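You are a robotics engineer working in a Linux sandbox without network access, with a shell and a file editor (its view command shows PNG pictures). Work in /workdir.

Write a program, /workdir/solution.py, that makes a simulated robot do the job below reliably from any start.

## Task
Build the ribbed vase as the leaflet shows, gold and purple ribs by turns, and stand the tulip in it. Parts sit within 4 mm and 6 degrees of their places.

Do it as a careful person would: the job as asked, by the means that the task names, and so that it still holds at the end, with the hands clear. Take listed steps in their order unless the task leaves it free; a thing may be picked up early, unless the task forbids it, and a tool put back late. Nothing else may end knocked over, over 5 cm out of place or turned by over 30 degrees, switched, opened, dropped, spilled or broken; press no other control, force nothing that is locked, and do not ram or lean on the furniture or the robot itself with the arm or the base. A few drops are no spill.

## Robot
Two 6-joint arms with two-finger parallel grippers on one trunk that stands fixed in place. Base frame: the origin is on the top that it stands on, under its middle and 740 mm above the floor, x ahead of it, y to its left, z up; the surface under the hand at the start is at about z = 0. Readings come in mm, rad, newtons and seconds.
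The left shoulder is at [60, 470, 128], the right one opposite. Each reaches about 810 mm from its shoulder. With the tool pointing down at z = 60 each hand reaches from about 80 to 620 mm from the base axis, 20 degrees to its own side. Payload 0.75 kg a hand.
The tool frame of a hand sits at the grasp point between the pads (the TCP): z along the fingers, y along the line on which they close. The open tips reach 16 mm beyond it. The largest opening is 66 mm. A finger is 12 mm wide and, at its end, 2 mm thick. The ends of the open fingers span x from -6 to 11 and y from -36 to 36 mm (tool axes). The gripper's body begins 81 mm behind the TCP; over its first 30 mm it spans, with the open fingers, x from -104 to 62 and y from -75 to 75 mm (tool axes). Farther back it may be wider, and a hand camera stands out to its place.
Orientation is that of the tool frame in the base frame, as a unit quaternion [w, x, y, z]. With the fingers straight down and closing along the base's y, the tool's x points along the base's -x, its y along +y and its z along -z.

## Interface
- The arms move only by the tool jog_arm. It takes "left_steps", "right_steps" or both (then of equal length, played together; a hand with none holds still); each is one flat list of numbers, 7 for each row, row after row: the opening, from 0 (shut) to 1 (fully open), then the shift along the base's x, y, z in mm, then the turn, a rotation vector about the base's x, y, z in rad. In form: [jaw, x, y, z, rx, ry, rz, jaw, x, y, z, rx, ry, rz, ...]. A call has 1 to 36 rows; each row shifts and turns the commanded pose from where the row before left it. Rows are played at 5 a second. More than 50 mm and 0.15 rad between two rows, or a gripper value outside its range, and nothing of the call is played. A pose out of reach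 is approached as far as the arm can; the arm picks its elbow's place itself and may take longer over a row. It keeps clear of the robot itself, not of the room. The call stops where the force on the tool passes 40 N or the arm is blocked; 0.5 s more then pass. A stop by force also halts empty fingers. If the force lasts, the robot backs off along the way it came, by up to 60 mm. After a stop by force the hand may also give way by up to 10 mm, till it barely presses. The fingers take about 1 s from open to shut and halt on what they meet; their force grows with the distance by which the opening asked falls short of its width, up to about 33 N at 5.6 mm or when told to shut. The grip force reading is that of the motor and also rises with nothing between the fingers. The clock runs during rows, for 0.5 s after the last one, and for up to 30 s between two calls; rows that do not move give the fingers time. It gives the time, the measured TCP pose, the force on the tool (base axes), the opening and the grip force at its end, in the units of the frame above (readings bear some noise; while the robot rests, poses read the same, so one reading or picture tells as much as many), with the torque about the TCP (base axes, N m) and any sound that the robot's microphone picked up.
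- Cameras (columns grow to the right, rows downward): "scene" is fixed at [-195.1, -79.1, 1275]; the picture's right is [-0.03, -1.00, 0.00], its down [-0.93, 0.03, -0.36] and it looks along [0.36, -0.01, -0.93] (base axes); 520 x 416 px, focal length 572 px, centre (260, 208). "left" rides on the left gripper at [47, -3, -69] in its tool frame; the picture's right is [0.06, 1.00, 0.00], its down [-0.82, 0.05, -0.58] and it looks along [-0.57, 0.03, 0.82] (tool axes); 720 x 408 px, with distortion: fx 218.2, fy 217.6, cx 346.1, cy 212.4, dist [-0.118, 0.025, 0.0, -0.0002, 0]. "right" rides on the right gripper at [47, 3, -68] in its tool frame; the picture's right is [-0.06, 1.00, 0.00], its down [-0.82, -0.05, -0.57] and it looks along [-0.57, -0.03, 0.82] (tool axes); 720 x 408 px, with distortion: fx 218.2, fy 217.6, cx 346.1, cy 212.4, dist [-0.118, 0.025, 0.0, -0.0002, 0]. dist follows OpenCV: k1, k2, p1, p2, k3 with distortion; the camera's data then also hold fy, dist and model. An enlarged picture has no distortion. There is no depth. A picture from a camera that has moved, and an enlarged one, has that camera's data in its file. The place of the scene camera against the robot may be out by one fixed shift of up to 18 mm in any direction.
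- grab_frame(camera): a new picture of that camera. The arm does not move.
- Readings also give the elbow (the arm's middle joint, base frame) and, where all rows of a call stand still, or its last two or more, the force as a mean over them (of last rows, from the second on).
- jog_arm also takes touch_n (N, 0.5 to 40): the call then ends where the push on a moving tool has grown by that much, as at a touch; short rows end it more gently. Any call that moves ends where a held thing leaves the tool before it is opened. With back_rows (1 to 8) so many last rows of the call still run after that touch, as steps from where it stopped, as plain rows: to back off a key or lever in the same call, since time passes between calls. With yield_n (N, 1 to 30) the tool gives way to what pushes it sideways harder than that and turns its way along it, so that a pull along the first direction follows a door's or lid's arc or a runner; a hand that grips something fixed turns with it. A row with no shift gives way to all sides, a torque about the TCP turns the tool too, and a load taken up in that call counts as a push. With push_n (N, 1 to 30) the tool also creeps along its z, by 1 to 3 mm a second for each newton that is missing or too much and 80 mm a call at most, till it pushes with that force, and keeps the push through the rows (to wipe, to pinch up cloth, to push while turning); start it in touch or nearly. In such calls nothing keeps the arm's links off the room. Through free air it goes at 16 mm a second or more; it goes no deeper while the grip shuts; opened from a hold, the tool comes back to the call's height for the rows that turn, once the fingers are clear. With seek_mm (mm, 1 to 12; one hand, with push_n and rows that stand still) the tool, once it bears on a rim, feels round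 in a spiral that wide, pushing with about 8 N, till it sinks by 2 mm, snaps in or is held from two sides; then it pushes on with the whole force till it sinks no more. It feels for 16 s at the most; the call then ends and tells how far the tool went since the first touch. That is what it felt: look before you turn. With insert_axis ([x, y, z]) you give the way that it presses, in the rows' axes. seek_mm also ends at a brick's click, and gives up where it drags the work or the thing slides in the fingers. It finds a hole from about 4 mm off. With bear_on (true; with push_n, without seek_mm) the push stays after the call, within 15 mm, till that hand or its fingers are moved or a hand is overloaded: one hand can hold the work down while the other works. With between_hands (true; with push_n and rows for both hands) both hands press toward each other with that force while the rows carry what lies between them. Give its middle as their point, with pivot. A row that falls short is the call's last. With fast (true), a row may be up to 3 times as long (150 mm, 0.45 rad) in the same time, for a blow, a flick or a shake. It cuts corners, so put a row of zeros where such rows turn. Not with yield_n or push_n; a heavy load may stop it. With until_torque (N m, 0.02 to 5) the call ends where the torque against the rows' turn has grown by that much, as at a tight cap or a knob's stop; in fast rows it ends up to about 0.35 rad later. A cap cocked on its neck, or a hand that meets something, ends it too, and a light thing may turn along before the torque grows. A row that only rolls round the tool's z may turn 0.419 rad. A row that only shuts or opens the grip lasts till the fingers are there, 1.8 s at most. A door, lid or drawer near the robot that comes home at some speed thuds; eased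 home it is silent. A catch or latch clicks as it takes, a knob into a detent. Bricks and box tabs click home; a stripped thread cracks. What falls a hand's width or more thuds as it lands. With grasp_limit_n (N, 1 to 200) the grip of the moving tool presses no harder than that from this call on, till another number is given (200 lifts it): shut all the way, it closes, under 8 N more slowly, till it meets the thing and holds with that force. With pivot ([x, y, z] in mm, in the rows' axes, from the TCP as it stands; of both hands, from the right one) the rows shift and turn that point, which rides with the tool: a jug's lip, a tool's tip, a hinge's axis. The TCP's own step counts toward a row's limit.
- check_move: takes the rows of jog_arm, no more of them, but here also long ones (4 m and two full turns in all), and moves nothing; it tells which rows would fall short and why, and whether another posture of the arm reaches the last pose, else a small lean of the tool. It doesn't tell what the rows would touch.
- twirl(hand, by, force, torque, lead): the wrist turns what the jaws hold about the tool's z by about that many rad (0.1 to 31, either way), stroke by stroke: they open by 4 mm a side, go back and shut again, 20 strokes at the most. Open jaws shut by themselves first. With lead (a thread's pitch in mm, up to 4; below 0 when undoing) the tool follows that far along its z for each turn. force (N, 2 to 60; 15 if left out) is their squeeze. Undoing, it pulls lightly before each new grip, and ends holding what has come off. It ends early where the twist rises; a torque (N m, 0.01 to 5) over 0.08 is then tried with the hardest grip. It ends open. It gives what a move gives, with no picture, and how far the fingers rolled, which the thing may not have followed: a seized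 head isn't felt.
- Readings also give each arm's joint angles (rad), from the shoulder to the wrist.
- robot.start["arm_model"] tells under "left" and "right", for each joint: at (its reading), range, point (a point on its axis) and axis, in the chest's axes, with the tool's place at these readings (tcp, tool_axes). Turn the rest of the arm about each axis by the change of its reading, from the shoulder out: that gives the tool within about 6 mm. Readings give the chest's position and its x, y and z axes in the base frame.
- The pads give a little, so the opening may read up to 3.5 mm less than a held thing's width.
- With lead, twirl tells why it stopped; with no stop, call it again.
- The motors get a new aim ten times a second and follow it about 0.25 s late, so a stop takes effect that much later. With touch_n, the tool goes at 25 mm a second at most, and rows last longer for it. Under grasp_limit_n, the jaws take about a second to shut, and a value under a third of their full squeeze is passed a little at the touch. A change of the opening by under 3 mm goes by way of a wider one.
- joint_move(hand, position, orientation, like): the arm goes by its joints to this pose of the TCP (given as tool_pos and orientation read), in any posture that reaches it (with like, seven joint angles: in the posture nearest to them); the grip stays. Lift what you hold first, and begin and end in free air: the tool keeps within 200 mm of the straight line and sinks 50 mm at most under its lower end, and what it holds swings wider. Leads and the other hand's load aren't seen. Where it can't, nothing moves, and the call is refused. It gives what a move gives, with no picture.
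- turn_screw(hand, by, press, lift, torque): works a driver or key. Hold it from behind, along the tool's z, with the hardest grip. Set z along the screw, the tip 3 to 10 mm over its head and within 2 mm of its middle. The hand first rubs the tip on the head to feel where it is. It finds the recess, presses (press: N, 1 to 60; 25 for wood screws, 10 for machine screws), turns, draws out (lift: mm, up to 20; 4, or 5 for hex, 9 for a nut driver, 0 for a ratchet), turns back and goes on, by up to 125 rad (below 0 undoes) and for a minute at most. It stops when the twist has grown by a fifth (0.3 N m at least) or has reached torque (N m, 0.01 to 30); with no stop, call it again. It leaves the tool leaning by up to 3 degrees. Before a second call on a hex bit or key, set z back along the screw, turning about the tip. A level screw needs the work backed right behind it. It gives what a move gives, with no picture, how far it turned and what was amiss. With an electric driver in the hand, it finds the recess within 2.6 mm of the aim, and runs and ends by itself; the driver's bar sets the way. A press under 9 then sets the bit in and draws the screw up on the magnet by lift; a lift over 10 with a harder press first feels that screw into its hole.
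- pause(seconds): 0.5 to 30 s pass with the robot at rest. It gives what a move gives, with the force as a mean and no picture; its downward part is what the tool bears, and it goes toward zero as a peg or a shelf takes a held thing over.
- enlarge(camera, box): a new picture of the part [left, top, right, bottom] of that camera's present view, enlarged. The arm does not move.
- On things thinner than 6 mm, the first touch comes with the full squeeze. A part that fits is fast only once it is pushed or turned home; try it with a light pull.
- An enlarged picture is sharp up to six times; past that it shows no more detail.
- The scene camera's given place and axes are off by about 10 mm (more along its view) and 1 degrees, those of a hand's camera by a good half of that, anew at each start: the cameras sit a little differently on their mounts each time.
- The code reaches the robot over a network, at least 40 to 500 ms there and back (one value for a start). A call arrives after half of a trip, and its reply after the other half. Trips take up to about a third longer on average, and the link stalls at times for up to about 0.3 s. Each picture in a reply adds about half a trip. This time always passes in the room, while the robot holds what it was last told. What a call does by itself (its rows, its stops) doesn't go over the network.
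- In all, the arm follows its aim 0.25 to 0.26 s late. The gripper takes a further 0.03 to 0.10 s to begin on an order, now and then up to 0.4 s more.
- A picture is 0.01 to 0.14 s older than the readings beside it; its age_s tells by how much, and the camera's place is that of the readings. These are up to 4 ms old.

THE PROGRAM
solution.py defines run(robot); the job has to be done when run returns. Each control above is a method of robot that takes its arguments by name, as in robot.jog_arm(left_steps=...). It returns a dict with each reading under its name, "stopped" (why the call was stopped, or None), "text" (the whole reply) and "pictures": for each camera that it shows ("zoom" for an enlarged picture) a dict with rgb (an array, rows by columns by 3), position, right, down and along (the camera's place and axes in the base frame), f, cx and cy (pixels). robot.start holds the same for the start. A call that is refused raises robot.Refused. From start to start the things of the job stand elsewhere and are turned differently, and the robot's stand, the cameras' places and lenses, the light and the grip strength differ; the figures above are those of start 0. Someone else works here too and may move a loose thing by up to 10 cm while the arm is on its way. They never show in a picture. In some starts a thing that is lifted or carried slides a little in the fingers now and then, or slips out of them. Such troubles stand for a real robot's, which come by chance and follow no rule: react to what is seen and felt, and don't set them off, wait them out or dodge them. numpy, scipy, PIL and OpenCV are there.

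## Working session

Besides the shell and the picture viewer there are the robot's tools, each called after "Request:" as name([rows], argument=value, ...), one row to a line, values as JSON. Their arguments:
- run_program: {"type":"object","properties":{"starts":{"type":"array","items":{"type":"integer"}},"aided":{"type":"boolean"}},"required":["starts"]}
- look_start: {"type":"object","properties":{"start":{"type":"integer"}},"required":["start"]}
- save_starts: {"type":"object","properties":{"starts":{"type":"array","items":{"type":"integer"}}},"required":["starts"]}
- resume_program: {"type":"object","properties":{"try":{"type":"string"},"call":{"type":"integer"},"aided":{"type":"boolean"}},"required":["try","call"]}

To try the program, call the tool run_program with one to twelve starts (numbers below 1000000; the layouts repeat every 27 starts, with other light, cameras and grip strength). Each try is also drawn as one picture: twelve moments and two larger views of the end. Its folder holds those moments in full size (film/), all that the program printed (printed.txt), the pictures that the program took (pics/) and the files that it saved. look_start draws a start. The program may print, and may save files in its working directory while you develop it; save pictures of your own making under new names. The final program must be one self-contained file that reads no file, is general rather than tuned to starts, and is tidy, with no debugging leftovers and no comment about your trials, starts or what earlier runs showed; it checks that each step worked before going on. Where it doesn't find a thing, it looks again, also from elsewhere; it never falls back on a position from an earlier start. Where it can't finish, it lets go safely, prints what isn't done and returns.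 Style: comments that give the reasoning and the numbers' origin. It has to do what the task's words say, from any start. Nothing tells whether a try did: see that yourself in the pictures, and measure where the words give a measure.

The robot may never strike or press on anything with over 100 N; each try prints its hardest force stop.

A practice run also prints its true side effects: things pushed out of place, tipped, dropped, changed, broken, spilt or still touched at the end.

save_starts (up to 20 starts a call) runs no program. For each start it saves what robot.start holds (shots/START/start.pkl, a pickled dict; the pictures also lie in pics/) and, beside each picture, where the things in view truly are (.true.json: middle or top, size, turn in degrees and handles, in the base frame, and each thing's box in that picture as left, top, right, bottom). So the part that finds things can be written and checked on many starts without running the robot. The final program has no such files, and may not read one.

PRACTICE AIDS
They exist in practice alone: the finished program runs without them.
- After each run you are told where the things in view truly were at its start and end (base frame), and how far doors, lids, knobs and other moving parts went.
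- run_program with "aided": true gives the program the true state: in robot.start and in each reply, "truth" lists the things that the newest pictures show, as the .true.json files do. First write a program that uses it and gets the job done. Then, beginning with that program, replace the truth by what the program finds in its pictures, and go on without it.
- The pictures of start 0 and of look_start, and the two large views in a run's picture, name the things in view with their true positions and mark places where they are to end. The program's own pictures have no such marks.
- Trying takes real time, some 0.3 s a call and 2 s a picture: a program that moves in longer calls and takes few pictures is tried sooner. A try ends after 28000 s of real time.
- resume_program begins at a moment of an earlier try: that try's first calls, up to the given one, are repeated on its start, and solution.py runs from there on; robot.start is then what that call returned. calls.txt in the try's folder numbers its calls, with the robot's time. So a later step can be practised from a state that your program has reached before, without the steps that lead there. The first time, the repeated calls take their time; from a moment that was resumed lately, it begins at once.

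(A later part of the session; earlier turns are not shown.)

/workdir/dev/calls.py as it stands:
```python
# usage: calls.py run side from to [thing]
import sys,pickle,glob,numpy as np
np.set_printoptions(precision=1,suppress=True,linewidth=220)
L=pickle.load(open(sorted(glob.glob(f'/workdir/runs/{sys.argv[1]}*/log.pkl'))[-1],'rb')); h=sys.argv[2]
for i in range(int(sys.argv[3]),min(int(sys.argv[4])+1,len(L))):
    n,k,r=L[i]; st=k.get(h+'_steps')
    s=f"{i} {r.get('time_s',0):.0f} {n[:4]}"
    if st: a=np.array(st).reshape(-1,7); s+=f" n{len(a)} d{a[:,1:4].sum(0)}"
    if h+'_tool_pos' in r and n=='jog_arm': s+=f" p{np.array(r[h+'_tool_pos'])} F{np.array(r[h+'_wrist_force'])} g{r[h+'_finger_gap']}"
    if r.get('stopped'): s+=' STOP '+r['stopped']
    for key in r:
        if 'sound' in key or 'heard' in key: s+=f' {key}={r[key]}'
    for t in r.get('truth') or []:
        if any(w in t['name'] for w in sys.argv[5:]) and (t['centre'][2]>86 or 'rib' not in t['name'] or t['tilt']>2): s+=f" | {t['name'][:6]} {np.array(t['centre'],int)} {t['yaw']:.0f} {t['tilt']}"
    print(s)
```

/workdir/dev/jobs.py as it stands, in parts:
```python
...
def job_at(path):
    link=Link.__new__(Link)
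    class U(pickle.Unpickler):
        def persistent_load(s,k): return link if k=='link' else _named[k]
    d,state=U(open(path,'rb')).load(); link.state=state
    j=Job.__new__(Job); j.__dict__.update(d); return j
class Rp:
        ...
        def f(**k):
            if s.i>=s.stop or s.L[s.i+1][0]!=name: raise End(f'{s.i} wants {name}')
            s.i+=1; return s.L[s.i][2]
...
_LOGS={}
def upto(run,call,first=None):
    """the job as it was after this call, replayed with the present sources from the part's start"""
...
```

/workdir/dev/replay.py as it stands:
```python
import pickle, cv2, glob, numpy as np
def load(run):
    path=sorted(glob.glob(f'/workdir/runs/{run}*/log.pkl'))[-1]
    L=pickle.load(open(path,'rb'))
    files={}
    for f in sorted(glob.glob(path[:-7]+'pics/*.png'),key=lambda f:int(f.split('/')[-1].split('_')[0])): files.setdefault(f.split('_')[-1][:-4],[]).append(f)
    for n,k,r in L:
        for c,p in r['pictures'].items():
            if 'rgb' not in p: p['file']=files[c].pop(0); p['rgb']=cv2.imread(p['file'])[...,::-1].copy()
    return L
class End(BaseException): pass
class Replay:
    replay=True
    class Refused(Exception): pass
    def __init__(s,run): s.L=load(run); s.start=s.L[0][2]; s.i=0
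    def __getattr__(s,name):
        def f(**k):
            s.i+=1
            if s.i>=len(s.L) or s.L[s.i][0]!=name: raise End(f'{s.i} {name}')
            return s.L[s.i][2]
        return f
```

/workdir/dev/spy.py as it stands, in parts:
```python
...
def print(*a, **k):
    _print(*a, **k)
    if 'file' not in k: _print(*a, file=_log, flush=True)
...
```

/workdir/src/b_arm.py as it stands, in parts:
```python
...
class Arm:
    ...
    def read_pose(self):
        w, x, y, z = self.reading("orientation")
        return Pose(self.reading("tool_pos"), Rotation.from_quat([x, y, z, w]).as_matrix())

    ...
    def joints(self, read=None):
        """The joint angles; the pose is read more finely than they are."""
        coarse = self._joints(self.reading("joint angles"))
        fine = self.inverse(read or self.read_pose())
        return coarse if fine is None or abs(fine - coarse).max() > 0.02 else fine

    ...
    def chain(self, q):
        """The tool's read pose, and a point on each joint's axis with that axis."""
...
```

```bash
cd /workdir && python3 dev/calls.py 026_start111 left 162 176; python3 dev/calls.py 026_start111 left 300 365 foot board
```

```text
162 0 enla
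163 390 jog_ n25 d[ 34.  201.4  21.3] p[177.3 233.7 189.3] F[ 1.7 -0.3  1.2] g26.1
164 0 grab
165 0 enla
166 394 jog_ n11 d[  2.4   1.8 -10.5] p[179.5 236.4 178. ] F[-0.5  2.4 -3.3] g26.1
167 397 jog_ n15 d[  4.1  -3.  -67.7] p[182.8 234.6 109.8] F[ 0.   0.1 -3.4] g26.1
168 400 jog_ n10 d[  1.5   0.8 -10.3] p[183.5 236.1 100.9] F[-2.6  5.5 -3.4] g26.1
169 402 jog_ n10 d[ 0.8  0.8 -7. ] p[185.5 236.6  93.6] F[ 1.3 -0.9 -0.5] g26.1
170 404 jog_ n7 d[-0.2  0.5 -1. ] p[184.7 236.5  92.2] F[ 0.4 -0.7 -0.6] g26.1
171 407 jog_ n7 d[-0.1  0.6 -1. ] p[184.  237.9  90.7] F[ 0.4  1.3 -2.1] g26.1
172 408 jog_ n2 d[0. 0. 0.] p[184.  237.8  90.8] F[ 0.6  1.9 -1.1] g26.1
173 410 jog_ n9 d[ 0.4 -2.  25.3] p[184.5 235.3 117.8] F[ 2.7 -5.9  0.9] g26.1
174 413 jog_ n13 d[-2.1  3.3 65.3] p[183.2 237.8 183.2] F[ 1.4 -1.7  1.1] g26.1
175 417 jog_ n17 d[ 55.6 -94.8  57.5] p[239.3 141.6 237.1] F[-1.1  0.5 -2.1] g66.0
176 0 grab
300 0 grab | marble [215  -2  19] -90 0 | teal p [240   0  22] -90 0
301 0 enla | marble [215  -2  19] -90 0 | teal p [240   0  22] -90 0
302 713 jog_ p[224.7  51.   94.4] F[ 1.5 -1.6  0.3] g5.8 | marble [215  -2  19] -90 0 | teal p [240   0  22] -90 0
303 721 jog_ p[224.7  51.   94.6] F[ 0.4 -0.6  0.4] g5.8 | marble [215  -2  19] -90 0 | teal p [240   0  22] -90 0
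304 729 jog_ n30 d[ 1.6  1.7 -0.4] p[227.1  53.2  93.5] F[ 2.  -0.6 -0.4] g5.8 | marble [215  -2  19] -90 0 | teal p [240   0  22] -90 0
305 731 jog_ n9 d[  0.7 -18.   -5.3] p[227.8  37.2  88.3] F[-0.8  5.  -0.9] g5.8 | marble [215  -2  19] -90 0 | teal p [240  -1  22] -90 0
306 733 jog_ n9 d[-0.1 -0.9 -4.5] p[227.   34.4  86.7] F[-0.5  5.1  4.5] g5.8 | marble [215  -2  19] -90 0 | teal p [240  -1  22] -90 0
307 736 jog_ n9 d[ 0.8  0.4 -3.5] p[226.2  36.7  81.1] F[-3.1  6.2  0.1] g5.8 | marble [217  -1  19] -93 0 | teal p [241  -1  22] -90 0
308 738 jog_ n8 d[ 0.4 -0.  -0. ] p[228.2  36.2  82.2] F[-1.6  4.2 -0.8] g5.8 | marble [218  -3  19] -93 0 | teal p [242  -2  22] -90 0
309 740 jog_ n8 d[-0.3  0.1 -0.3] p[226.6  36.   81.7] F[-3.3  4.4  0.4] g5.8 | marble [219  -3  19] -93 0 | teal p [242  -3  22] -90 0
310 742 jog_ n8 d[0.3 0.  0.3] p[228.1  34.5  83.6] F[1.4 2.  0.8] g5.8 | marble [219  -3  19] -93 0 | teal p [242  -3  22] -90 0
311 745 jog_ n9 d[-0.2  0.8 -0.6] p[226.8  37.   80.8] F[-2.5  5.4 -0.6] g5.8 | marble [219  -3  19] -93 0 | teal p [242  -3  22] -90 0
312 748 jog_ n13 d[-0.2 -0.4 -6.7] p[226.   35.9  73.8] F[-0.1 -2.   0.5] g5.8 | marble [219  -4  19] -93 0 | teal p [243  -4  22] -90 0
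313 751 jog_ n11 d[ 1.  -0.9  0.8] p[228.   35.5  74.9] F[ 0.1 -3.1  0.6] g5.8 | marble [220  -5  19] -94 0 | teal p [244  -5  22] -90 0
314 754 jog_ n11 d[-0.   0.   1.7] p[227.4  35.3  75.2] F[-1.   1.  -0.4] g5.8 | marble [221  -5  19] -94 0 | teal p [244  -5  22] -90 0
315 756 jog_ n9 d[-1.3  1.   7.2] p[227.   36.3  80.1] F[-0.4 -1.7 -0.1] g5.8 | marble [221  -5  19] -95 0 | teal p [244  -5  22] -90 0
316 759 jog_ n8 d[ 0.1  1.2 -2.7] p[226.2  37.7  80.3] F[-1.2  2.6 -0.5] g5.8 | marble [221  -5  19] -95 0 | teal p [244  -5  22] -90 0
317 761 jog_ n8 d[ 1.  -0.1  1.1] p[229.4  37.5  81.4] F[ 0.9 -1.8 -0.3] g5.8 | marble [221  -5  19] -95 0 | teal p [244  -5  22] -90 0
318 763 jog_ n8 d[-0.9 -0.1  0.2] p[226.9  37.5  80.9] F[-1.1  0.9  0. ] g5.8 | marble [221  -5  19] -95 0 | teal p [244  -5  22] -90 0
319 765 jog_ n8 d[-0.6  0.1 -0. ] p[225.1  37.2  80.3] F[-1.7  1.2 -0.7] g5.8 | marble [221  -5  19] -95 0 | teal p [244  -5  22] -90 0
320 768 jog_ n8 d[-0.   0.3  0.3] p[226.7  37.2  81.1] F[ 1.4 -1.1  0.1] g5.8 | marble [221  -5  19] -95 0 | teal p [244  -5  22] -90 0
321 771 jog_ n13 d[ 0.   0.1 -6.8] p[226.8  38.   73.5] F[-1.9  2.5 -0.7] g5.8 | marble [221  -5  19] -95 0 | teal p [244  -5  22] -90 0
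322 774 jog_ n11 d[ 1.1 -0.9  0.7] p[228.3  36.8  76.1] F[-1.5 -0.5  0.6] g5.8 | marble [221  -5  19] -95 0 | teal p [244  -5  22] -90 0
323 776 jog_ n11 d[-0.1  0.1  3. ] p[226.9  36.7  75.6] F[ 0.2 -2.2 -0.5] g5.8 | marble [221  -5  19] -95 0 | teal p [244  -5  22] -90 0
324 779 jog_ n11 d[ 0.  -0.  -1.1] p[226.8  36.9  75.8] F[-2.1  2.7  0.3] g5.8 | marble [221  -5  19] -95 0 | teal p [244  -5  22] -90 0
325 782 jog_ n11 d[ 0.  -0.  -0.6] p[227.5  36.8  76.9] F[-2.   0.2 -0.5] g5.8 | marble [221  -5  19] -95 0 | teal p [244  -5  22] -90 0
326 784 jog_ n9 d[-1.2  1.1  7.7] p[225.9  37.6  82.9] F[-1.   0.8  0.6] g5.8 | marble [221  -5  19] -95 0 | teal p [244  -5  22] -90 0
327 787 jog_ n8 d[ 0.  -2.4  1.1] p[225.9  35.3  85. ] F[ 2.2 -2.6  0.3] g5.8 | marble [221  -5  19] -95 0 | teal p [244  -5  22] -90 0
328 789 jog_ n8 d[-0.1 -0.2 -3.6] p[225.7  35.4  80.7] F[-1.  -0.6  0. ] g5.8 | marble [221  -5  19] -95 0 | teal p [244  -5  22] -90 0
329 791 jog_ n8 d[-0.5  0.1 -0.3] p[226.1  37.3  79.2] F[-0.6 -2.1  0.6] g5.8 | marble [221  -5  19] -95 0 | teal p [244  -5  22] -90 0
330 793 jog_ n7 d[-1.  -0.2 -0.1] p[225.3  36.1  80.2] F[-1.9 -0.7  0.3] g5.8 | marble [221  -5  19] -95 0 | teal p [244  -5  22] -90 0
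331 795 jog_ n7 d[-0.9 -0.1 -0.2] p[223.6  35.9  79.5] F[-1.2  4.6  0.6] g5.8 | marble [221  -5  19] -95 0 | teal p [244  -5  22] -90 0
332 797 jog_ n7 d[-0.3  0.2 -0.1] p[223.8  35.2  80.5] F[ 0.5 -0.3 -0.5] g5.8 | marble [221  -5  19] -95 0 | teal p [244  -5  22] -90 0
333 800 jog_ n12 d[-0.2  0.1 -7.1] p[222.6  36.1  73. ] F[-3.8  4.3  0.8] g5.8 | marble [221  -5  19] -95 0 | teal p [244  -5  22] -90 0
334 802 jog_ n9 d[ 1.1 -0.9 -0.6] p[226.7  34.6  72.7] F[-0.1 -1.   0. ] g5.8 | marble [221  -5  19] -95 0 | teal p [244  -5  22] -90 0
335 805 jog_ n10 d[-0.   0.   0.6] p[223.7  35.5  71.5] F[-1.1  0.4  0. ] g5.8 | marble [221  -5  19] -95 0 | teal p [244  -5  22] -90 0
336 807 jog_ n9 d[ 0.  -0.1 -2. ] p[224.8  35.3  72.3] F[-1.4 -0.9 -0.1] g5.8 | marble [221  -5  19] -95 0 | teal p [244  -5  22] -90 0
337 810 jog_ n10 d[-0.  0.  1.] p[224.5  35.4  71.1] F[ 1.7  0.1 -0.9] g5.8 | marble [221  -5  19] -95 0 | teal p [244  -5  22] -90 0
338 813 jog_ n9 d[ 0.  -0.  -1.2] p[223.9  35.   72.3] F[-2.1  2.3 -0.5] g5.8 | marble [221  -5  19] -95 0 | teal p [244  -5  22] -90 0
339 815 jog_ n10 d[-0.   0.   1.3] p[224.7  34.7  72.3] F[-0.3 -1.7  0.2] g5.8 | marble [221  -5  19] -95 0 | teal p [244  -5  22] -90 0
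340 817 jog_ n8 d[-1.1  1.2 10.5] p[224.7  35.6  82. ] F[ 1.1  0.2 -0.4] g5.8 | marble [221  -5  19] -95 0 | teal p [244  -5  22] -90 0
341 819 jog_ n7 d[-1.3  1.1  1.1] p[221.   38.2  80.8] F[-1.3  1.6  0.3] g5.8 | marble [221  -5  19] -95 0 | teal p [244  -5  22] -90 0
342 821 jog_ n7 d[ 0.3 -0.2 -3.1] p[222.1  37.   80.8] F[-1.5  5.8  0.2] g5.8 | marble [221  -5  19] -95 0 | teal p [244  -5  22] -90 0
343 823 jog_ n7 d[-0.2  0.5 -1. ] p[222.2  37.9  79.8] F[0.6 0.7 0. ] g5.8 | marble [221  -5  19] -95 0 | teal p [244  -5  22] -90 0
344 825 jog_ n7 d[-0.5  0.1 -0.6] p[221.6  37.3  80.2] F[-1.8  1.7  0.5] g5.8 | marble [221  -5  19] -95 0 | teal p [244  -5  22] -90 0
345 827 jog_ n7 d[-0.3  0.2 -0.8] p[220.8  37.1  79.5] F[-1.2  0.5  0.1] g5.8 | marble [221  -5  19] -95 0 | teal p [244  -5  22] -90 0
346 829 jog_ n7 d[ 0.1  0.6 -1. ] p[222.   38.2  78.8] F[-3.7  3.7  1.2] g5.8 | marble [221  -5  19] -95 0 | teal p [244  -5  22] -90 0
347 832 jog_ n11 d[-1.  -0.4 -7.3] p[219.5  37.6  71.1] F[-2.4 -0.7  0.6] g5.8 | marble [221  -5  19] -95 0 | teal p [244  -5  22] -90 0
348 834 jog_ n8 d[ 1.1 -0.9 -2.6] p[224.2  35.3  70.5] F[ 1.3 -0.1  0.6] g5.8 | marble [221  -5  19] -95 0 | teal p [244  -5  22] -90 0
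349 837 jog_ n10 d[-0. -0. -0.] p[222.4  35.9  70.9] F[ 0.4 -1.   1.7] g5.8 | marble [220  -5  19] -94 0 | teal p [244  -5  22] -90 0
350 839 jog_ n8 d[-0.9  1.3 12.2] p[221.6  38.3  78.5] F[ 2.8 -3.9 -0.4] g5.8 | marble [220  -5  19] -94 0 | teal p [244  -5  22] -90 0
351 841 jog_ n6 d[ 2.5  0.3 -2.7] p[223.8  38.8  78. ] F[-0.2  2.7  0.4] g5.8 | marble [220  -5  19] -94 0 | teal p [244  -5  22] -90 0
352 843 jog_ n6 d[-0.6 -0.1  0. ] p[222.6  37.7  77.6] F[-0.3 -1.7 -0.4] g5.8 | marble [220  -5  19] -94 0 | teal p [244  -5  22] -90 0
353 845 jog_ n6 d[0.2 0.2 0. ] p[222.4  38.5  77.2] F[-0.4  2.6  0.1] g5.8 | marble [220  -5  19] -94 0 | teal p [244  -5  22] -90 0
354 847 jog_ n6 d[-0.5  0.3 -0.5] p[221.5  38.5  76.6] F[-1.1  2.6 -0.6] g5.8 | marble [220  -5  19] -94 0 | teal p [244  -5  22] -90 0
355 849 jog_ n6 d[-0.   0.5 -0.1] p[220.8  39.   76.4] F[-1.4  1.4  0.2] g5.8 | marble [220  -5  19] -94 0 | teal p [244  -5  22] -90 0
356 851 jog_ n10 d[-0.   0.  -7.1] p[222.5  38.3  71.1] F[ 3.  -2.5  0.7] g5.8 | marble [220  -5  19] -94 0 | teal p [244  -5  22] -90 0
357 853 jog_ n8 d[ 1.  -1.  -2.6] p[225.   36.2  70.5] F[ 2.6 -2.1 -1. ] g5.8 | marble [220  -5  19] -94 0 | teal p [244  -5  22] -90 0
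358 856 jog_ n9 d[-0.  -0.  -0.4] p[224.4  37.2  70.6] F[0.1 1.2 1.4] g5.8 | marble [220  -5  19] -94 0 | teal p [244  -5  22] -90 0
359 858 jog_ n8 d[-0.8  1.3 12.6] p[221.9  39.8  76.8] F[ 0.  -1.3 -0.7] g5.8 | marble [220  -5  19] -94 0 | teal p [244  -5  22] -90 0
360 860 jog_ n7 d[0.2 0.3 7.4] p[222.8  39.6  85.8] F[ 3.1 -4.6  0.2] g5.8 | marble [220  -5  19] -94 0 | teal p [244  -5  22] -90 0
361 862 jog_ n9 d[-1.8 18.4  5.9] p[220.2  59.3  91.6] F[-1.5  1.5  0. ] g5.8 | marble [220  -5  19] -94 0 | teal p [244  -5  22] -90 0
362 865 jog_ n8 d[-0.9 -0.6  0.3] p[220.2  57.4  94. ] F[ 2.  -2.   0.1] g5.8 | marble [220  -5  19] -94 0 | teal p [244  -5  22] -90 0
363 0 grab | marble [220  -5  19] -94 0 | teal p [244  -5  22] -90 0
364 871 jog_ p[220.2  57.7  93.9] F[ 1.4 -1.1 -0.5] g5.8 | marble [220  -5  19] -94 0 | teal p [244  -5  22] -90 0
365 879 jog_ p[220.1  57.8  93.9] F[ 1.  -0.6 -0.2] g5.8 | marble [220  -5  19] -94 0 | teal p [244  -5  22] -90 0
```

```bash
cd /workdir && python3 dev/calls.py 026_start111 left 301 316 rib | cut -c1-330; ls runs/026_start111/pics | sed -n '1,5p;560,566p'; cat dev/env.py
```

```text
301 0 enla | gold v [216 -43  88] -90 0 | purple [222  50 126] 92 2 | gold v [251  19  88] 30 0 | gold v [179  18  88] 150 0
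302 713 jog_ p[224.7  51.   94.4] F[ 1.5 -1.6  0.3] g5.8 | gold v [216 -43  88] -90 0 | purple [222  50 126] 92 2 | gold v [251  19  88] 30 0 | gold v [179  18  88] 150 0
303 721 jog_ p[224.7  51.   94.6] F[ 0.4 -0.6  0.4] g5.8 | gold v [216 -43  88] -90 0 | purple [222  50 126] 92 2 | gold v [251  19  88] 30 0 | gold v [179  18  88] 150 0
304 729 jog_ n30 d[ 1.6  1.7 -0.4] p[227.1  53.2  93.5] F[ 2.  -0.6 -0.4] g5.8 | gold v [216 -43  88] -90 0 | purple [225  52 125] 92 3 | gold v [251  19  88] 30 0 | gold v [179  18  88] 150 0
305 731 jog_ n9 d[  0.7 -18.   -5.3] p[227.8  37.2  88.3] F[-0.8  5.  -0.9] g5.8 | gold v [216 -43  88] -90 0 | purple [225  36 120] 92 3 | gold v [253  12  88] 30 6 | gold v [180  18  88] 150 0
306 733 jog_ n9 d[-0.1 -0.9 -4.5] p[227.   34.4  86.7] F[-0.5  5.1  4.5] g5.8 | gold v [215 -43  88] -90 0 | purple [224  34 119] 92 4 | gold v [253   7  89] 29 10 | gold v [180  18  88] 150 0
307 736 jog_ n9 d[ 0.8  0.4 -3.5] p[226.2  36.7  81.1] F[-3.1  6.2  0.1] g5.8 | gold v [215 -42  88] -93 0 | purple [224  36 113] 92 3 | gold v [254  11  90] 27 6 | gold v [183  21  88] 147 0
308 738 jog_ n8 d[ 0.4 -0.  -0. ] p[228.2  36.2  82.2] F[-1.6  4.2 -0.8] g5.8 | gold v [216 -44  88] -93 0 | purple [226  35 114] 92 3 | gold v [256  11  90] 27 5 | gold v [184  20  88] 147 0
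309 740 jog_ n8 d[-0.3  0.1 -0.3] p[226.6  36.   81.7] F[-3.3  4.4  0.4] g5.8 | gold v [216 -44  88] -93 0 | purple [224  35 114] 92 3 | gold v [256  12  90] 27 3 | gold v [184  19  88] 147 0
310 742 jog_ n8 d[0.3 0.  0.3] p[228.1  34.5  83.6] F[1.4 2.  0.8] g5.8 | gold v [216 -44  88] -93 0 | purple [225  34 115] 92 4 | gold v [259   9  90] 27 7 | gold v [184  19  88] 147 0
311 745 jog_ n9 d[-0.2  0.8 -0.6] p[226.8  37.   80.8] F[-2.5  5.4 -0.6] g5.8 | gold v [216 -44  88] -93 0 | purple [225  36 113] 92 3 | gold v [256  15  88] 27 1 | gold v [184  19  88] 147 0
312 748 jog_ n13 d[-0.2 -0.4 -6.7] p[226.   35.9  73.8] F[-0.1 -2.   0.5] g5.8 | gold v [217 -45  88] -93 0 | purple [223  35 106] 92 3 | gold v [256  14  88] 27 0 | gold v [185  18  88] 147 0
313 751 jog_ n11 d[ 1.  -0.9  0.8] p[228.   35.5  74.9] F[ 0.1 -3.1  0.6] g5.8 | gold v [218 -45  88] -94 0 | purple [226  34 107] 92 3 | gold v [257  13  88] 26 0 | gold v [186  18  88] 146 0
314 754 jog_ n11 d[-0.   0.   1.7] p[227.4  35.3  75.2] F[-1.   1.  -0.4] g5.8 | gold v [218 -46  88] -94 0 | purple [225  34 107] 92 3 | gold v [258  12  88] 26 0 | gold v [187  18  88] 146 0
315 756 jog_ n9 d[-1.3  1.   7.2] p[227.   36.3  80.1] F[-0.4 -1.7 -0.1] g5.8 | gold v [218 -46  88] -95 0 | purple [225  35 112] 92 3 | gold v [258  12  88] 25 0 | gold v [187  18  88] 145 0
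316 759 jog_ n8 d[ 0.1  1.2 -2.7] p[226.2  37.7  80.3] F[-1.2  2.6 -0.5] g5.8 | gold v [218 -46  88] -95 0 | purple [224  37 112] 92 3 | gold v [258  12  88] 25 0 | gold v [187  18  88] 145 0
000_left.json
000_left.png
000_right.json
000_right.png
000_scene.json
import sys,glob; sys.path.insert(0,'/workdir/dev')
exec(''.join(open(f).read() for f in sorted(glob.glob('/workdir/src/[a-e]_*.py'))))
from replay import *; from mont import mont
import time,pickle
np.set_printoptions(precision=1,suppress=True,linewidth=220)
class Rb: pass
def calib(run, upto=None):
    """replays the looks of a log through the calibration; gives arms and {call index: view}"""
    L=load(run); rb=Rb(); rb.start=L[0][2]; link=Link(rb)
    A={h:Arm(link,h) for h in ('left','right')}; V={}; O={h:[] for h in A}
    for h,a in A.items(): a.errors[:2]=[-250,60]; O[h].append(a.place_view(View(rb.start['pictures'][h]),8))
    for i,(n,k,r) in enumerate(L):
        if i==0: continue
        if upto and i>upto: break
        link.state.update(r)
        if n in('grab_frame','enlarge') and k['camera']!='scene':
            h=k['camera']; a=A[h]; v=a.place_view(View(r['pictures'][h if n=='grab_frame' else 'zoom']),8 if not a.fixes else 1 if len(a.fixes)<3 else 0)
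            v.side=h; v.q={s:b.joints() for s,b in A.items()}; v.gap={s:b.gap() for s,b in A.items()}; v.zoom=n=='enlarge'; v.truth=r.get('truth'); V[i]=v
            if len(O[h])<7:
                O[h].append(v)
    return L,A,V
def plane(v,frame,x0,x1,y0,y1,s):
    X,Y=np.meshgrid(np.arange(x0,x1,1/s),np.arange(y0,y1,1/s))
    uv=v.pixels(frame(np.stack([X,Y,0*X],-1))).astype(np.float32)
    return cv2.remap(np.ascontiguousarray(v.rgb[...,::-1]),uv[...,0],uv[...,1],cv2.INTER_CUBIC)
def fits(run):
    F=pickle.load(open(sorted(glob.glob(f'/workdir/runs/{run}*/fits.pkl'))[-1],'rb'))
    return F
def kind_of(colour): return {k.colour:k for k in (GOLD,PURPLE,TUBE,COLLAR,TULIP)}.get(colour)
def views_in(f):
    for v,b in f['views']: v.blockers=b
    return [v for v,b in f['views']]
def draw(v,colour,shape,pose,like=False):
    L=likeness(v,colour)
    im=np.ascontiguousarray(v.rgb[...,::-1]) if not like else np.dstack([(L*255).astype(np.uint8)]*3)
    im=im.copy(); pts,out,miss,clear,px=edges_near(v,L,pose,shape,3.0)
    for p,m,c in zip(v.pixels(pts),miss,clear):
        cv2.circle(im,(int(round(p[0])),int(round(p[1]))),1,(0,255,0) if c>.5 and abs(m)<.8+px else (0,0,255) if c>.5 else (255,128,0),-1)
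    return im
```

```bash
cd /workdir && cat > /tmp/q.py <<'E'
exec(open('/workdir/dev/jobs.py').read())
np.set_printoptions(precision=3,suppress=True,linewidth=220)
run='026_start111'
for c in (290,292,293,302,303,304,305,306,307,308,309,312,313):
    j=upto(run,c); a=j.arms[0]
    print(c,'q',a.joints(),'cmd-q',a.command-a.joints(),'bias',a.bias, 'cmd p',a.chain(a.command)[0].p.round(1),'p',a.read_pose().p.round(1))
print(a.limits)
L=_LOGS[run]
for c in (291,292,304,305): print(c,L[c][0],L[c][2]['text'][:300])
E
python3 /tmp/q.py 2>&1 | grep -v "replay ended"
```

```text
290 q [-1.028  0.4    1.992 -2.042  0.435  2.37 ] cmd-q [ 0.073 -0.06   0.007  0.153  0.04  -0.112] bias [ 0.068 -0.025  0.013 -0.039  0.036  0.067] cmd p [257.9  39.8 104.8] p [225.5  50.5  94.3]
292 q [-1.028  0.399  1.994 -2.042  0.433  2.37 ] cmd-q [ 0.073 -0.059  0.005  0.153  0.042 -0.112] bias [ 0.068 -0.025  0.013 -0.039  0.036  0.067] cmd p [257.9  39.8 104.8] p [225.   50.9  94.3]
293 q [-1.028  0.399  1.994 -2.042  0.433  2.37 ] cmd-q [ 0.073 -0.059  0.005  0.153  0.042 -0.112] bias [ 0.068 -0.025  0.013 -0.039  0.036  0.067] cmd p [257.9  39.8 104.8] p [225.   50.9  94.3]
302 q [-1.03   0.399  1.994 -2.04   0.433  2.37 ] cmd-q [ 0.075 -0.059  0.005  0.151  0.042 -0.112] bias [ 0.068 -0.025  0.013 -0.039  0.036  0.067] cmd p [257.9  39.8 104.8] p [224.7  51.   94.4]
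303 q [-1.03   0.397  1.994 -2.04   0.433  2.37 ] cmd-q [ 0.085 -0.053  0.017  0.102  0.067 -0.056] bias [ 0.068 -0.025  0.013 -0.039  0.036  0.067] cmd p [259.4  41.5 104.4] p [224.7  51.   94.6]
304 q [-1.016  0.402  2.006 -2.08   0.463  2.417] cmd-q [ 0.042 -0.005 -0.048  0.101  0.02  -0.081] bias [ 0.07  -0.029  0.013 -0.034  0.036  0.063] cmd p [260.2  23.4  99.1] p [227.1  53.2  93.5]
305 q [-1.04   0.453  1.959 -2.122  0.45   2.447] cmd-q [ 0.064 -0.043  0.002  0.108  0.039 -0.071] bias [ 0.068 -0.032  0.011 -0.03   0.035  0.058] cmd p [260.1  22.5  94.6] p [227.8  37.2  88.3]
306 q [-1.045  0.467  1.959 -2.176  0.466  2.505] cmd-q [ 0.069 -0.049  0.004  0.144  0.024 -0.109] bias [ 0.068 -0.034  0.01  -0.025  0.03   0.054] cmd p [260.9  22.9  91.1] p [227.   34.4  86.7]
307 q [-1.045  0.472  1.964 -2.171  0.463  2.503] cmd-q [ 0.07  -0.054 -0.002  0.144  0.025 -0.111] bias [ 0.069 -0.034  0.009 -0.021  0.029  0.049] cmd p [261.2  22.8  91.1] p [226.2  36.7  81.1]
308 q [-1.044  0.472  1.961 -2.171  0.459  2.503] cmd-q [ 0.068 -0.054  0.     0.148  0.029 -0.116] bias [ 0.069 -0.034  0.009 -0.016  0.029  0.045] cmd p [260.9  22.9  90.8] p [228.2  36.2  82.2]
309 q [-1.045  0.474  1.963 -2.168  0.463  2.501] cmd-q [ 0.07  -0.056 -0.003  0.15   0.024 -0.118] bias [ 0.069 -0.034  0.008 -0.012  0.027  0.04 ] cmd p [261.2  22.9  91.1] p [226.6  36.   81.7]
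312 q [-1.047  0.495  1.966 -2.203  0.475  2.541] cmd-q [ 0.073 -0.059 -0.006  0.164  0.021 -0.132] bias [ 0.069 -0.036  0.009 -0.003  0.028  0.031] cmd p [261.8  22.5  84.7] p [226.   35.9  73.8]
313 q [-1.044  0.493  1.959 -2.187  0.468  2.522] cmd-q [ 0.07  -0.062  0.     0.157  0.025 -0.124] bias [ 0.069 -0.036  0.009 -0.003  0.028  0.031] cmd p [261.7  22.5  86.4] p [228.   35.5  74.9]
[[-3.054 -1.514  0.3   -3.054  0.3   -3.054]
 [ 3.054  1.523  2.806  3.054  2.199  3.054]]
291 grab_frame taken
292 jog_arm time_s: 702.9
left_tool_pos: [225.0, 50.9, 94.3]
left_orientation: [0.36, 0.602, 0.636, -0.321]
left_wrist_force: [1.4, -0.3, 0.0]
left_torque: [-0.14, 0.04, -0.07]
left_finger_gap: 5.8
left_finger_force: 33.0
left_joint angles: [1.028, 0.098, 0.0, 2.295, 2.042, 0.433, -2.37]
left_elbow: [105.0, 391
304 jog_arm time_s: 728.6
left_tool_pos: [227.1, 53.2, 93.5]
left_orientation: [0.365, 0.599, 0.633, -0.327]
left_wrist_force: [2.0, -0.6, -0.4]
left_torque: [-0.17, 0.06, -0.08]
left_finger_gap: 5.8
left_finger_force: 33.1
left_joint angles: [1.016, 0.101, 0.0, 2.307, 2.08, 0.463, -2.417]
left_elbow: [106.2, 3
305 jog_arm time_s: 731.0
left_tool_pos: [227.8, 37.2, 88.3]
left_orientation: [0.366, 0.6, 0.632, -0.327]
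left_wrist_force: [-0.8, 5.0, -0.9]
left_torque: [-0.07, 0.04, -0.18]
left_finger_gap: 5.8
left_finger_force: 32.8
left_joint angles: [1.04, 0.152, 0.0, 2.26, 2.122, 0.45, -2.447]
left_elbow: [111.1, 381.2
```

```bash
cd /workdir && cat > /tmp/q.py <<'E'
exec(open('/workdir/dev/jobs.py').read())
np.set_printoptions(precision=3,suppress=True,linewidth=220)
for run in sys.argv[1:]:
    print(run)
    ns=sorted(int(f.split('job')[-1][:-4]) for f in glob.glob(f'/workdir/runs/{run}/job*.pkl'))
    for n in ns:
        j=job_at(f'/workdir/runs/{run}/job{n}.pkl')
        print(n,*[f"{(a.bias*1000).round().astype(int)} {(a.chain(a.command)[0].p-a.read_pose().p).round().astype(int)}" for a in j.arms])
E
python3 /tmp/q.py 026_start111 026_start110 026_start109 026_start108 024_start105
```

```text
026_start111
18 [ 27 -21   4   0  18  27] [31 -9  9] [ 0 -3  3 -2  0  2] [1 0 9]
102 [ 46 -27   5  -9  39  45] [ 31 -10   3] [ 0 -6 10 -2 -1  3] [ 1  0 12]
162 [ 60 -30 -23 -10  54  62] [31 -9 12] [-8  6  0  4  2 -7] [ 1 -1  3]
252 [ 69 -47  29 -19  10  77] [ 31 -13   9] [-9  4  1  1  0 -8] [ 2 -2  4]
465 [  57  -48    1  125   36 -104] [ 36 -18  40] [-9  6 -2  3  2 -6] [ 2 -1  4]
026_start110
18 [ 0 -1  1  3  0 -1] [ 1  1 11] [ 0 -2  3  3  0  0] [0 0 7]
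80 [ 1  1  0 -3 -2  0] [ 0 -1 16] [1 2 1 1 2 0] [-1  1  3]
134 [-3  4 -5  1  1 -7] [-1 -4 11] [ 2  4  1  2  2 -1] [-1  0  2]
380 [-2  0 -2  1  4 -1] [-1 -2 12] [-1  1  0  2  1 -3] [0 0 4]
497 [-1  0  0 -3  4  0] [ 0 -1 13] [ -3  12 -19   9   7   0] [2 4 6]
576 [-2  4 -2 -1  6 -1] [-1  0  4] [ 11  24 -48 -24  41  31] [ 4  5 12]
645 [-3  4 -3 -2  5 -3] [-1  0  4] [-28  10 -32  52   4 -64] [ 4  5 10]
712 [-5  5 -1 -1  4 -2] [-1 -1  3] [ -4   2  -8  27 -23 -13] [ 3  6 13]
769 [-6  6  0 -2  4 -4] [-1 -1  3] [  2  38 -56   2  45   6] [ 3  5 12]
026_start109
18 [-1  0 -6 -1  6  0] [ 0  0 15] [-2 -3  5  1 -1 -4] [ 0 -1 10]
112 [ -2 -10  13   1  -7  -3] [-1  0 19] [-2  3  5  3 -2 -6] [0 0 2]
188 [ 5  1  6 -3 -1 10] [0 2 2] [-3 -2  4  4  4 -6] [ 0 -1 13]
239 [ 2 -7  4 -3  0  2] [ 0  0 15] [-5  4  3  3 -1 -6] [ 0 -1  2]
379 [  2  -5   6   5   0 -10] [ 1  0 14] [-6  2  8  3 -4 -9] [1 0 1]
437 [ 2 -2  8  1 -2 -1] [0 0 4] [-4  0  7  6 -2 -9] [ 1  0 11]
487 [ 3 -2  3 -4  2  5] [-1  0  5] [-3 -3 15  0 -9 -3] [ 0 -1 11]
568 [ 6  0  3 -4  1  5] [0 2 4] [-2 -5  8  4  3 -7] [-2 -1 10]
650 [ 6  1  2 -4  3  2] [1 1 4] [ 0 -2 12  2 -6  0] [-2  0  7]
026_start108
18 [ 0 -5  5  1 -1 -1] [ 0  3 16] [-1  1  1  3  2  0] [0 1 7]
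64 [ 1  4  3 -3 -3  4] [ 0 -1  4] [ 1  1  2 -2  1  3] [0 2 8]
139 [ 4  4  7 -1 -5  4] [1 0 2] [1 0 1 2 5 4] [ 0  0 13]
192 [ 3 -5  8 -2 -4  4] [ 2  0 14] [-1  0  4  3  2  1] [0 0 2]
262 [ 0 -2 11 -8 -8 10] [ 0  0 13] [-2  4  3  4 -2  5] [0 1 2]
318 [ 0  5  7 -1 -2  4] [0 0 3] [-2  0  8  6 -3 -2] [0 1 7]
368 [ 2  3  9  1 -3  5] [0 0 2] [-2  6  6 -1 -7  0] [2 2 4]
464 [-1  3  3 -1 -2  1] [ 0 -1  2] [-5 -1 11  4 -5 -2] [ 1 -1  8]
511 [-5  6  6  2 -5 -5] [ 1 -2  2] [ 0 -6 14 -1 -6  4] [-1 -2  9]
024_start105
18 [ 1 -4  2 -1  1  0] [ 1  1 11] [-4  0  4  2 -3 -5] [1 0 7]
79 [ 3  0  1 -5 -1  5] [ 2 -1 18] [-3  5  3  0  0 -4] [1 0 2]
127 [ 5  1 -3 -6  3  1] [ 3 -1 11] [-1  8  0  2  2 -1] [1 0 2]
175 [ 4 -7  8 -8 -6  7] [ 1  0 12] [-1  7  1  1  2 -2] [1 1 3]
248 [ 0  2  5 -8  1  1] [-2  0 11] [1 7 1 0 1 0] [0 1 2]
294 [ 0  1  3 -5 -1 -1] [0 0 4] [ 2  6 -4  4  4  3] [0 3 8]
342 [-1  2  2 -4  0 -1] [-1 -1  4] [-1  4  2  1 -3 -1] [1 2 6]
400 [ 2 -1  2 -4  0 -1] [-1  0  3] [-1  3  2  7 -2 -2] [0 2 8]
446 [-2  1  2 -2 -1 -4] [-1  0  4] [-1 -2  4  1 -4 -1] [ 0 -1  9]
```

```bash
cd /workdir && cat > /tmp/q.py <<'E'
import pickle,numpy as np
from scipy.spatial.transform import Rotation as Ro
np.set_printoptions(precision=1,suppress=True,linewidth=220)
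L=pickle.load(open('runs/026_start111/log.pkl','rb'))
for h in ('left','right'):
    p=np.array(L[0][2][h+'_tool_pos']); print(h,p,L[0][2][h+'_wrist_force'],L[0][2][h+'_torque'],L[0][2][h+'_joint angles'])
    for i,(n,k,r) in enumerate(L[:30]):
        if n=='jog_arm' and h+'_steps' in k:
            a=np.array(k[h+'_steps']).reshape(-1,7); p=p+a[:,1:4].sum(0)
            print(i,len(a),'cmd',p,'is',np.array(r[h+'_tool_pos']),'diff',p-r[h+'_tool_pos'],np.array(r[h+'_wrist_force']),r['stopped'],[l for l in r['text'].split('\n') if not l.startswith(('left','right','time','chest'))])
E
python3 /tmp/q.py
```

```text
left [312.3 382.3 328.3] [-0.9, -0.3, 0.3] [0.02, 0.04, -0.02] [0.335, -0.248, 0.0, 1.499, -0.002, 1.899, 0.333]
1 25 cmd [231.5 133.8 236. ] is [230.9 133.1 229.6] diff [0.6 0.7 6.4] [-0.1  1.5 -3. ] None []
4 18 cmd [225.  179.7 228.3] is [224.  180.  222.8] diff [ 1.  -0.3  5.5] [-1.2  2.2 -3.5] None []
7 25 cmd [258.9 125.9 219.4] is [257.  125.5 215. ] diff [1.9 0.4 4.4] [-1.6  5.2 -3. ] None []
10 31 cmd [242.2 135.3 216.8] is [241.9 135.8 209.6] diff [ 0.3 -0.5  7.2] [-0.7  1.5 -3.5] None []
13 23 cmd [227.9 191.  218.5] is [227.7 190.9 215.1] diff [0.2 0.1 3.4] [ 4.  -3.   1.1] None []
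16 18 cmd [240.  166.8 220.3] is [238.  166.3 216.4] diff [2.  0.5 3.9] [ 0.7 -1.9  0. ] None []
20 36 cmd [203.7 123.7 188. ] is [204.3 123.8 183.8] diff [-0.6 -0.1  4.2] [ 3.4 -6.2  2.1] None []
23 7 cmd [202.5 125.  182.5] is [202.7 127.3 177.5] diff [-0.2 -2.3  5. ] [ 0.3  0.3 -0.5] None []
24 15 cmd [183.  122.  101.5] is [180.9 123.5  98.1] diff [ 2.1 -1.5  3.4] [-0.1  2.1 -1.2] None []
25 7 cmd [182.  123.9  93.4] is [180.2 126.3  90.7] diff [ 1.8 -2.4  2.7] [-1.4  3.9 -1.9] None []
26 7 cmd [182.  125.   88.9] is [179.  126.8  87.6] diff [ 3.  -1.8  1.3] [ 0.7 -1.6  4. ] None []
27 6 cmd [182.9 127.1  88.8] is [180.4 130.   86.4] diff [ 2.5 -2.9  2.4] [-2.5  3.1 -1. ] None []
28 5 cmd [184.1 128.1  88.9] is [182.8 130.9  87.6] diff [ 1.3 -2.8  1.3] [-1.6  1.2  0.6] None []
29 2 cmd [184.1 128.1  88.9] is [183.1 131.   87.6] diff [ 1.  -2.9  1.3] [-0.3  3.8  0.3] None []
right [ 395.9 -469.5  204.8] [0.6, 0.7, -1.0] [0.0, -0.03, 0.01] [0.002, -0.068, 0.0, 1.728, 0.002, 1.491, -0.003]
1 25 cmd [ 257.2 -155.1  233.3] is [ 256.9 -153.8  232.3] diff [ 0.3 -1.3  1. ] [0.7 1.6 0.9] None []
4 18 cmd [ 235.8 -202.5  242.9] is [ 237.4 -202.   241.4] diff [-1.6 -0.5  1.5] [0.6 1.2 0.2] None []
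7 25 cmd [ 270.3 -143.5  234.7] is [ 271.8 -142.2  232.9] diff [-1.5 -1.3  1.8] [1.5 3.8 1. ] None []
10 31 cmd [ 249.9 -152.2  220. ] is [ 251.6 -151.7  216.8] diff [-1.7 -0.5  3.2] [4.  4.4 2.4] None []
13 23 cmd [ 230.8 -200.5  217.6] is [ 231.7 -199.8  216. ] diff [-0.9 -0.7  1.6] [ 2.8  0.9 -1. ] None []
16 18 cmd [ 250.8 -184.8  211.5] is [ 250.3 -184.5  208.7] diff [ 0.5 -0.3  2.8] [ 0.7  1.3 -0.9] None []
19 25 cmd [ 228.4 -420.7  287.5] is [ 228.9 -419.9  291.1] diff [-0.5 -0.8 -3.6] [-0.2  0.5 -0.4] None []
```

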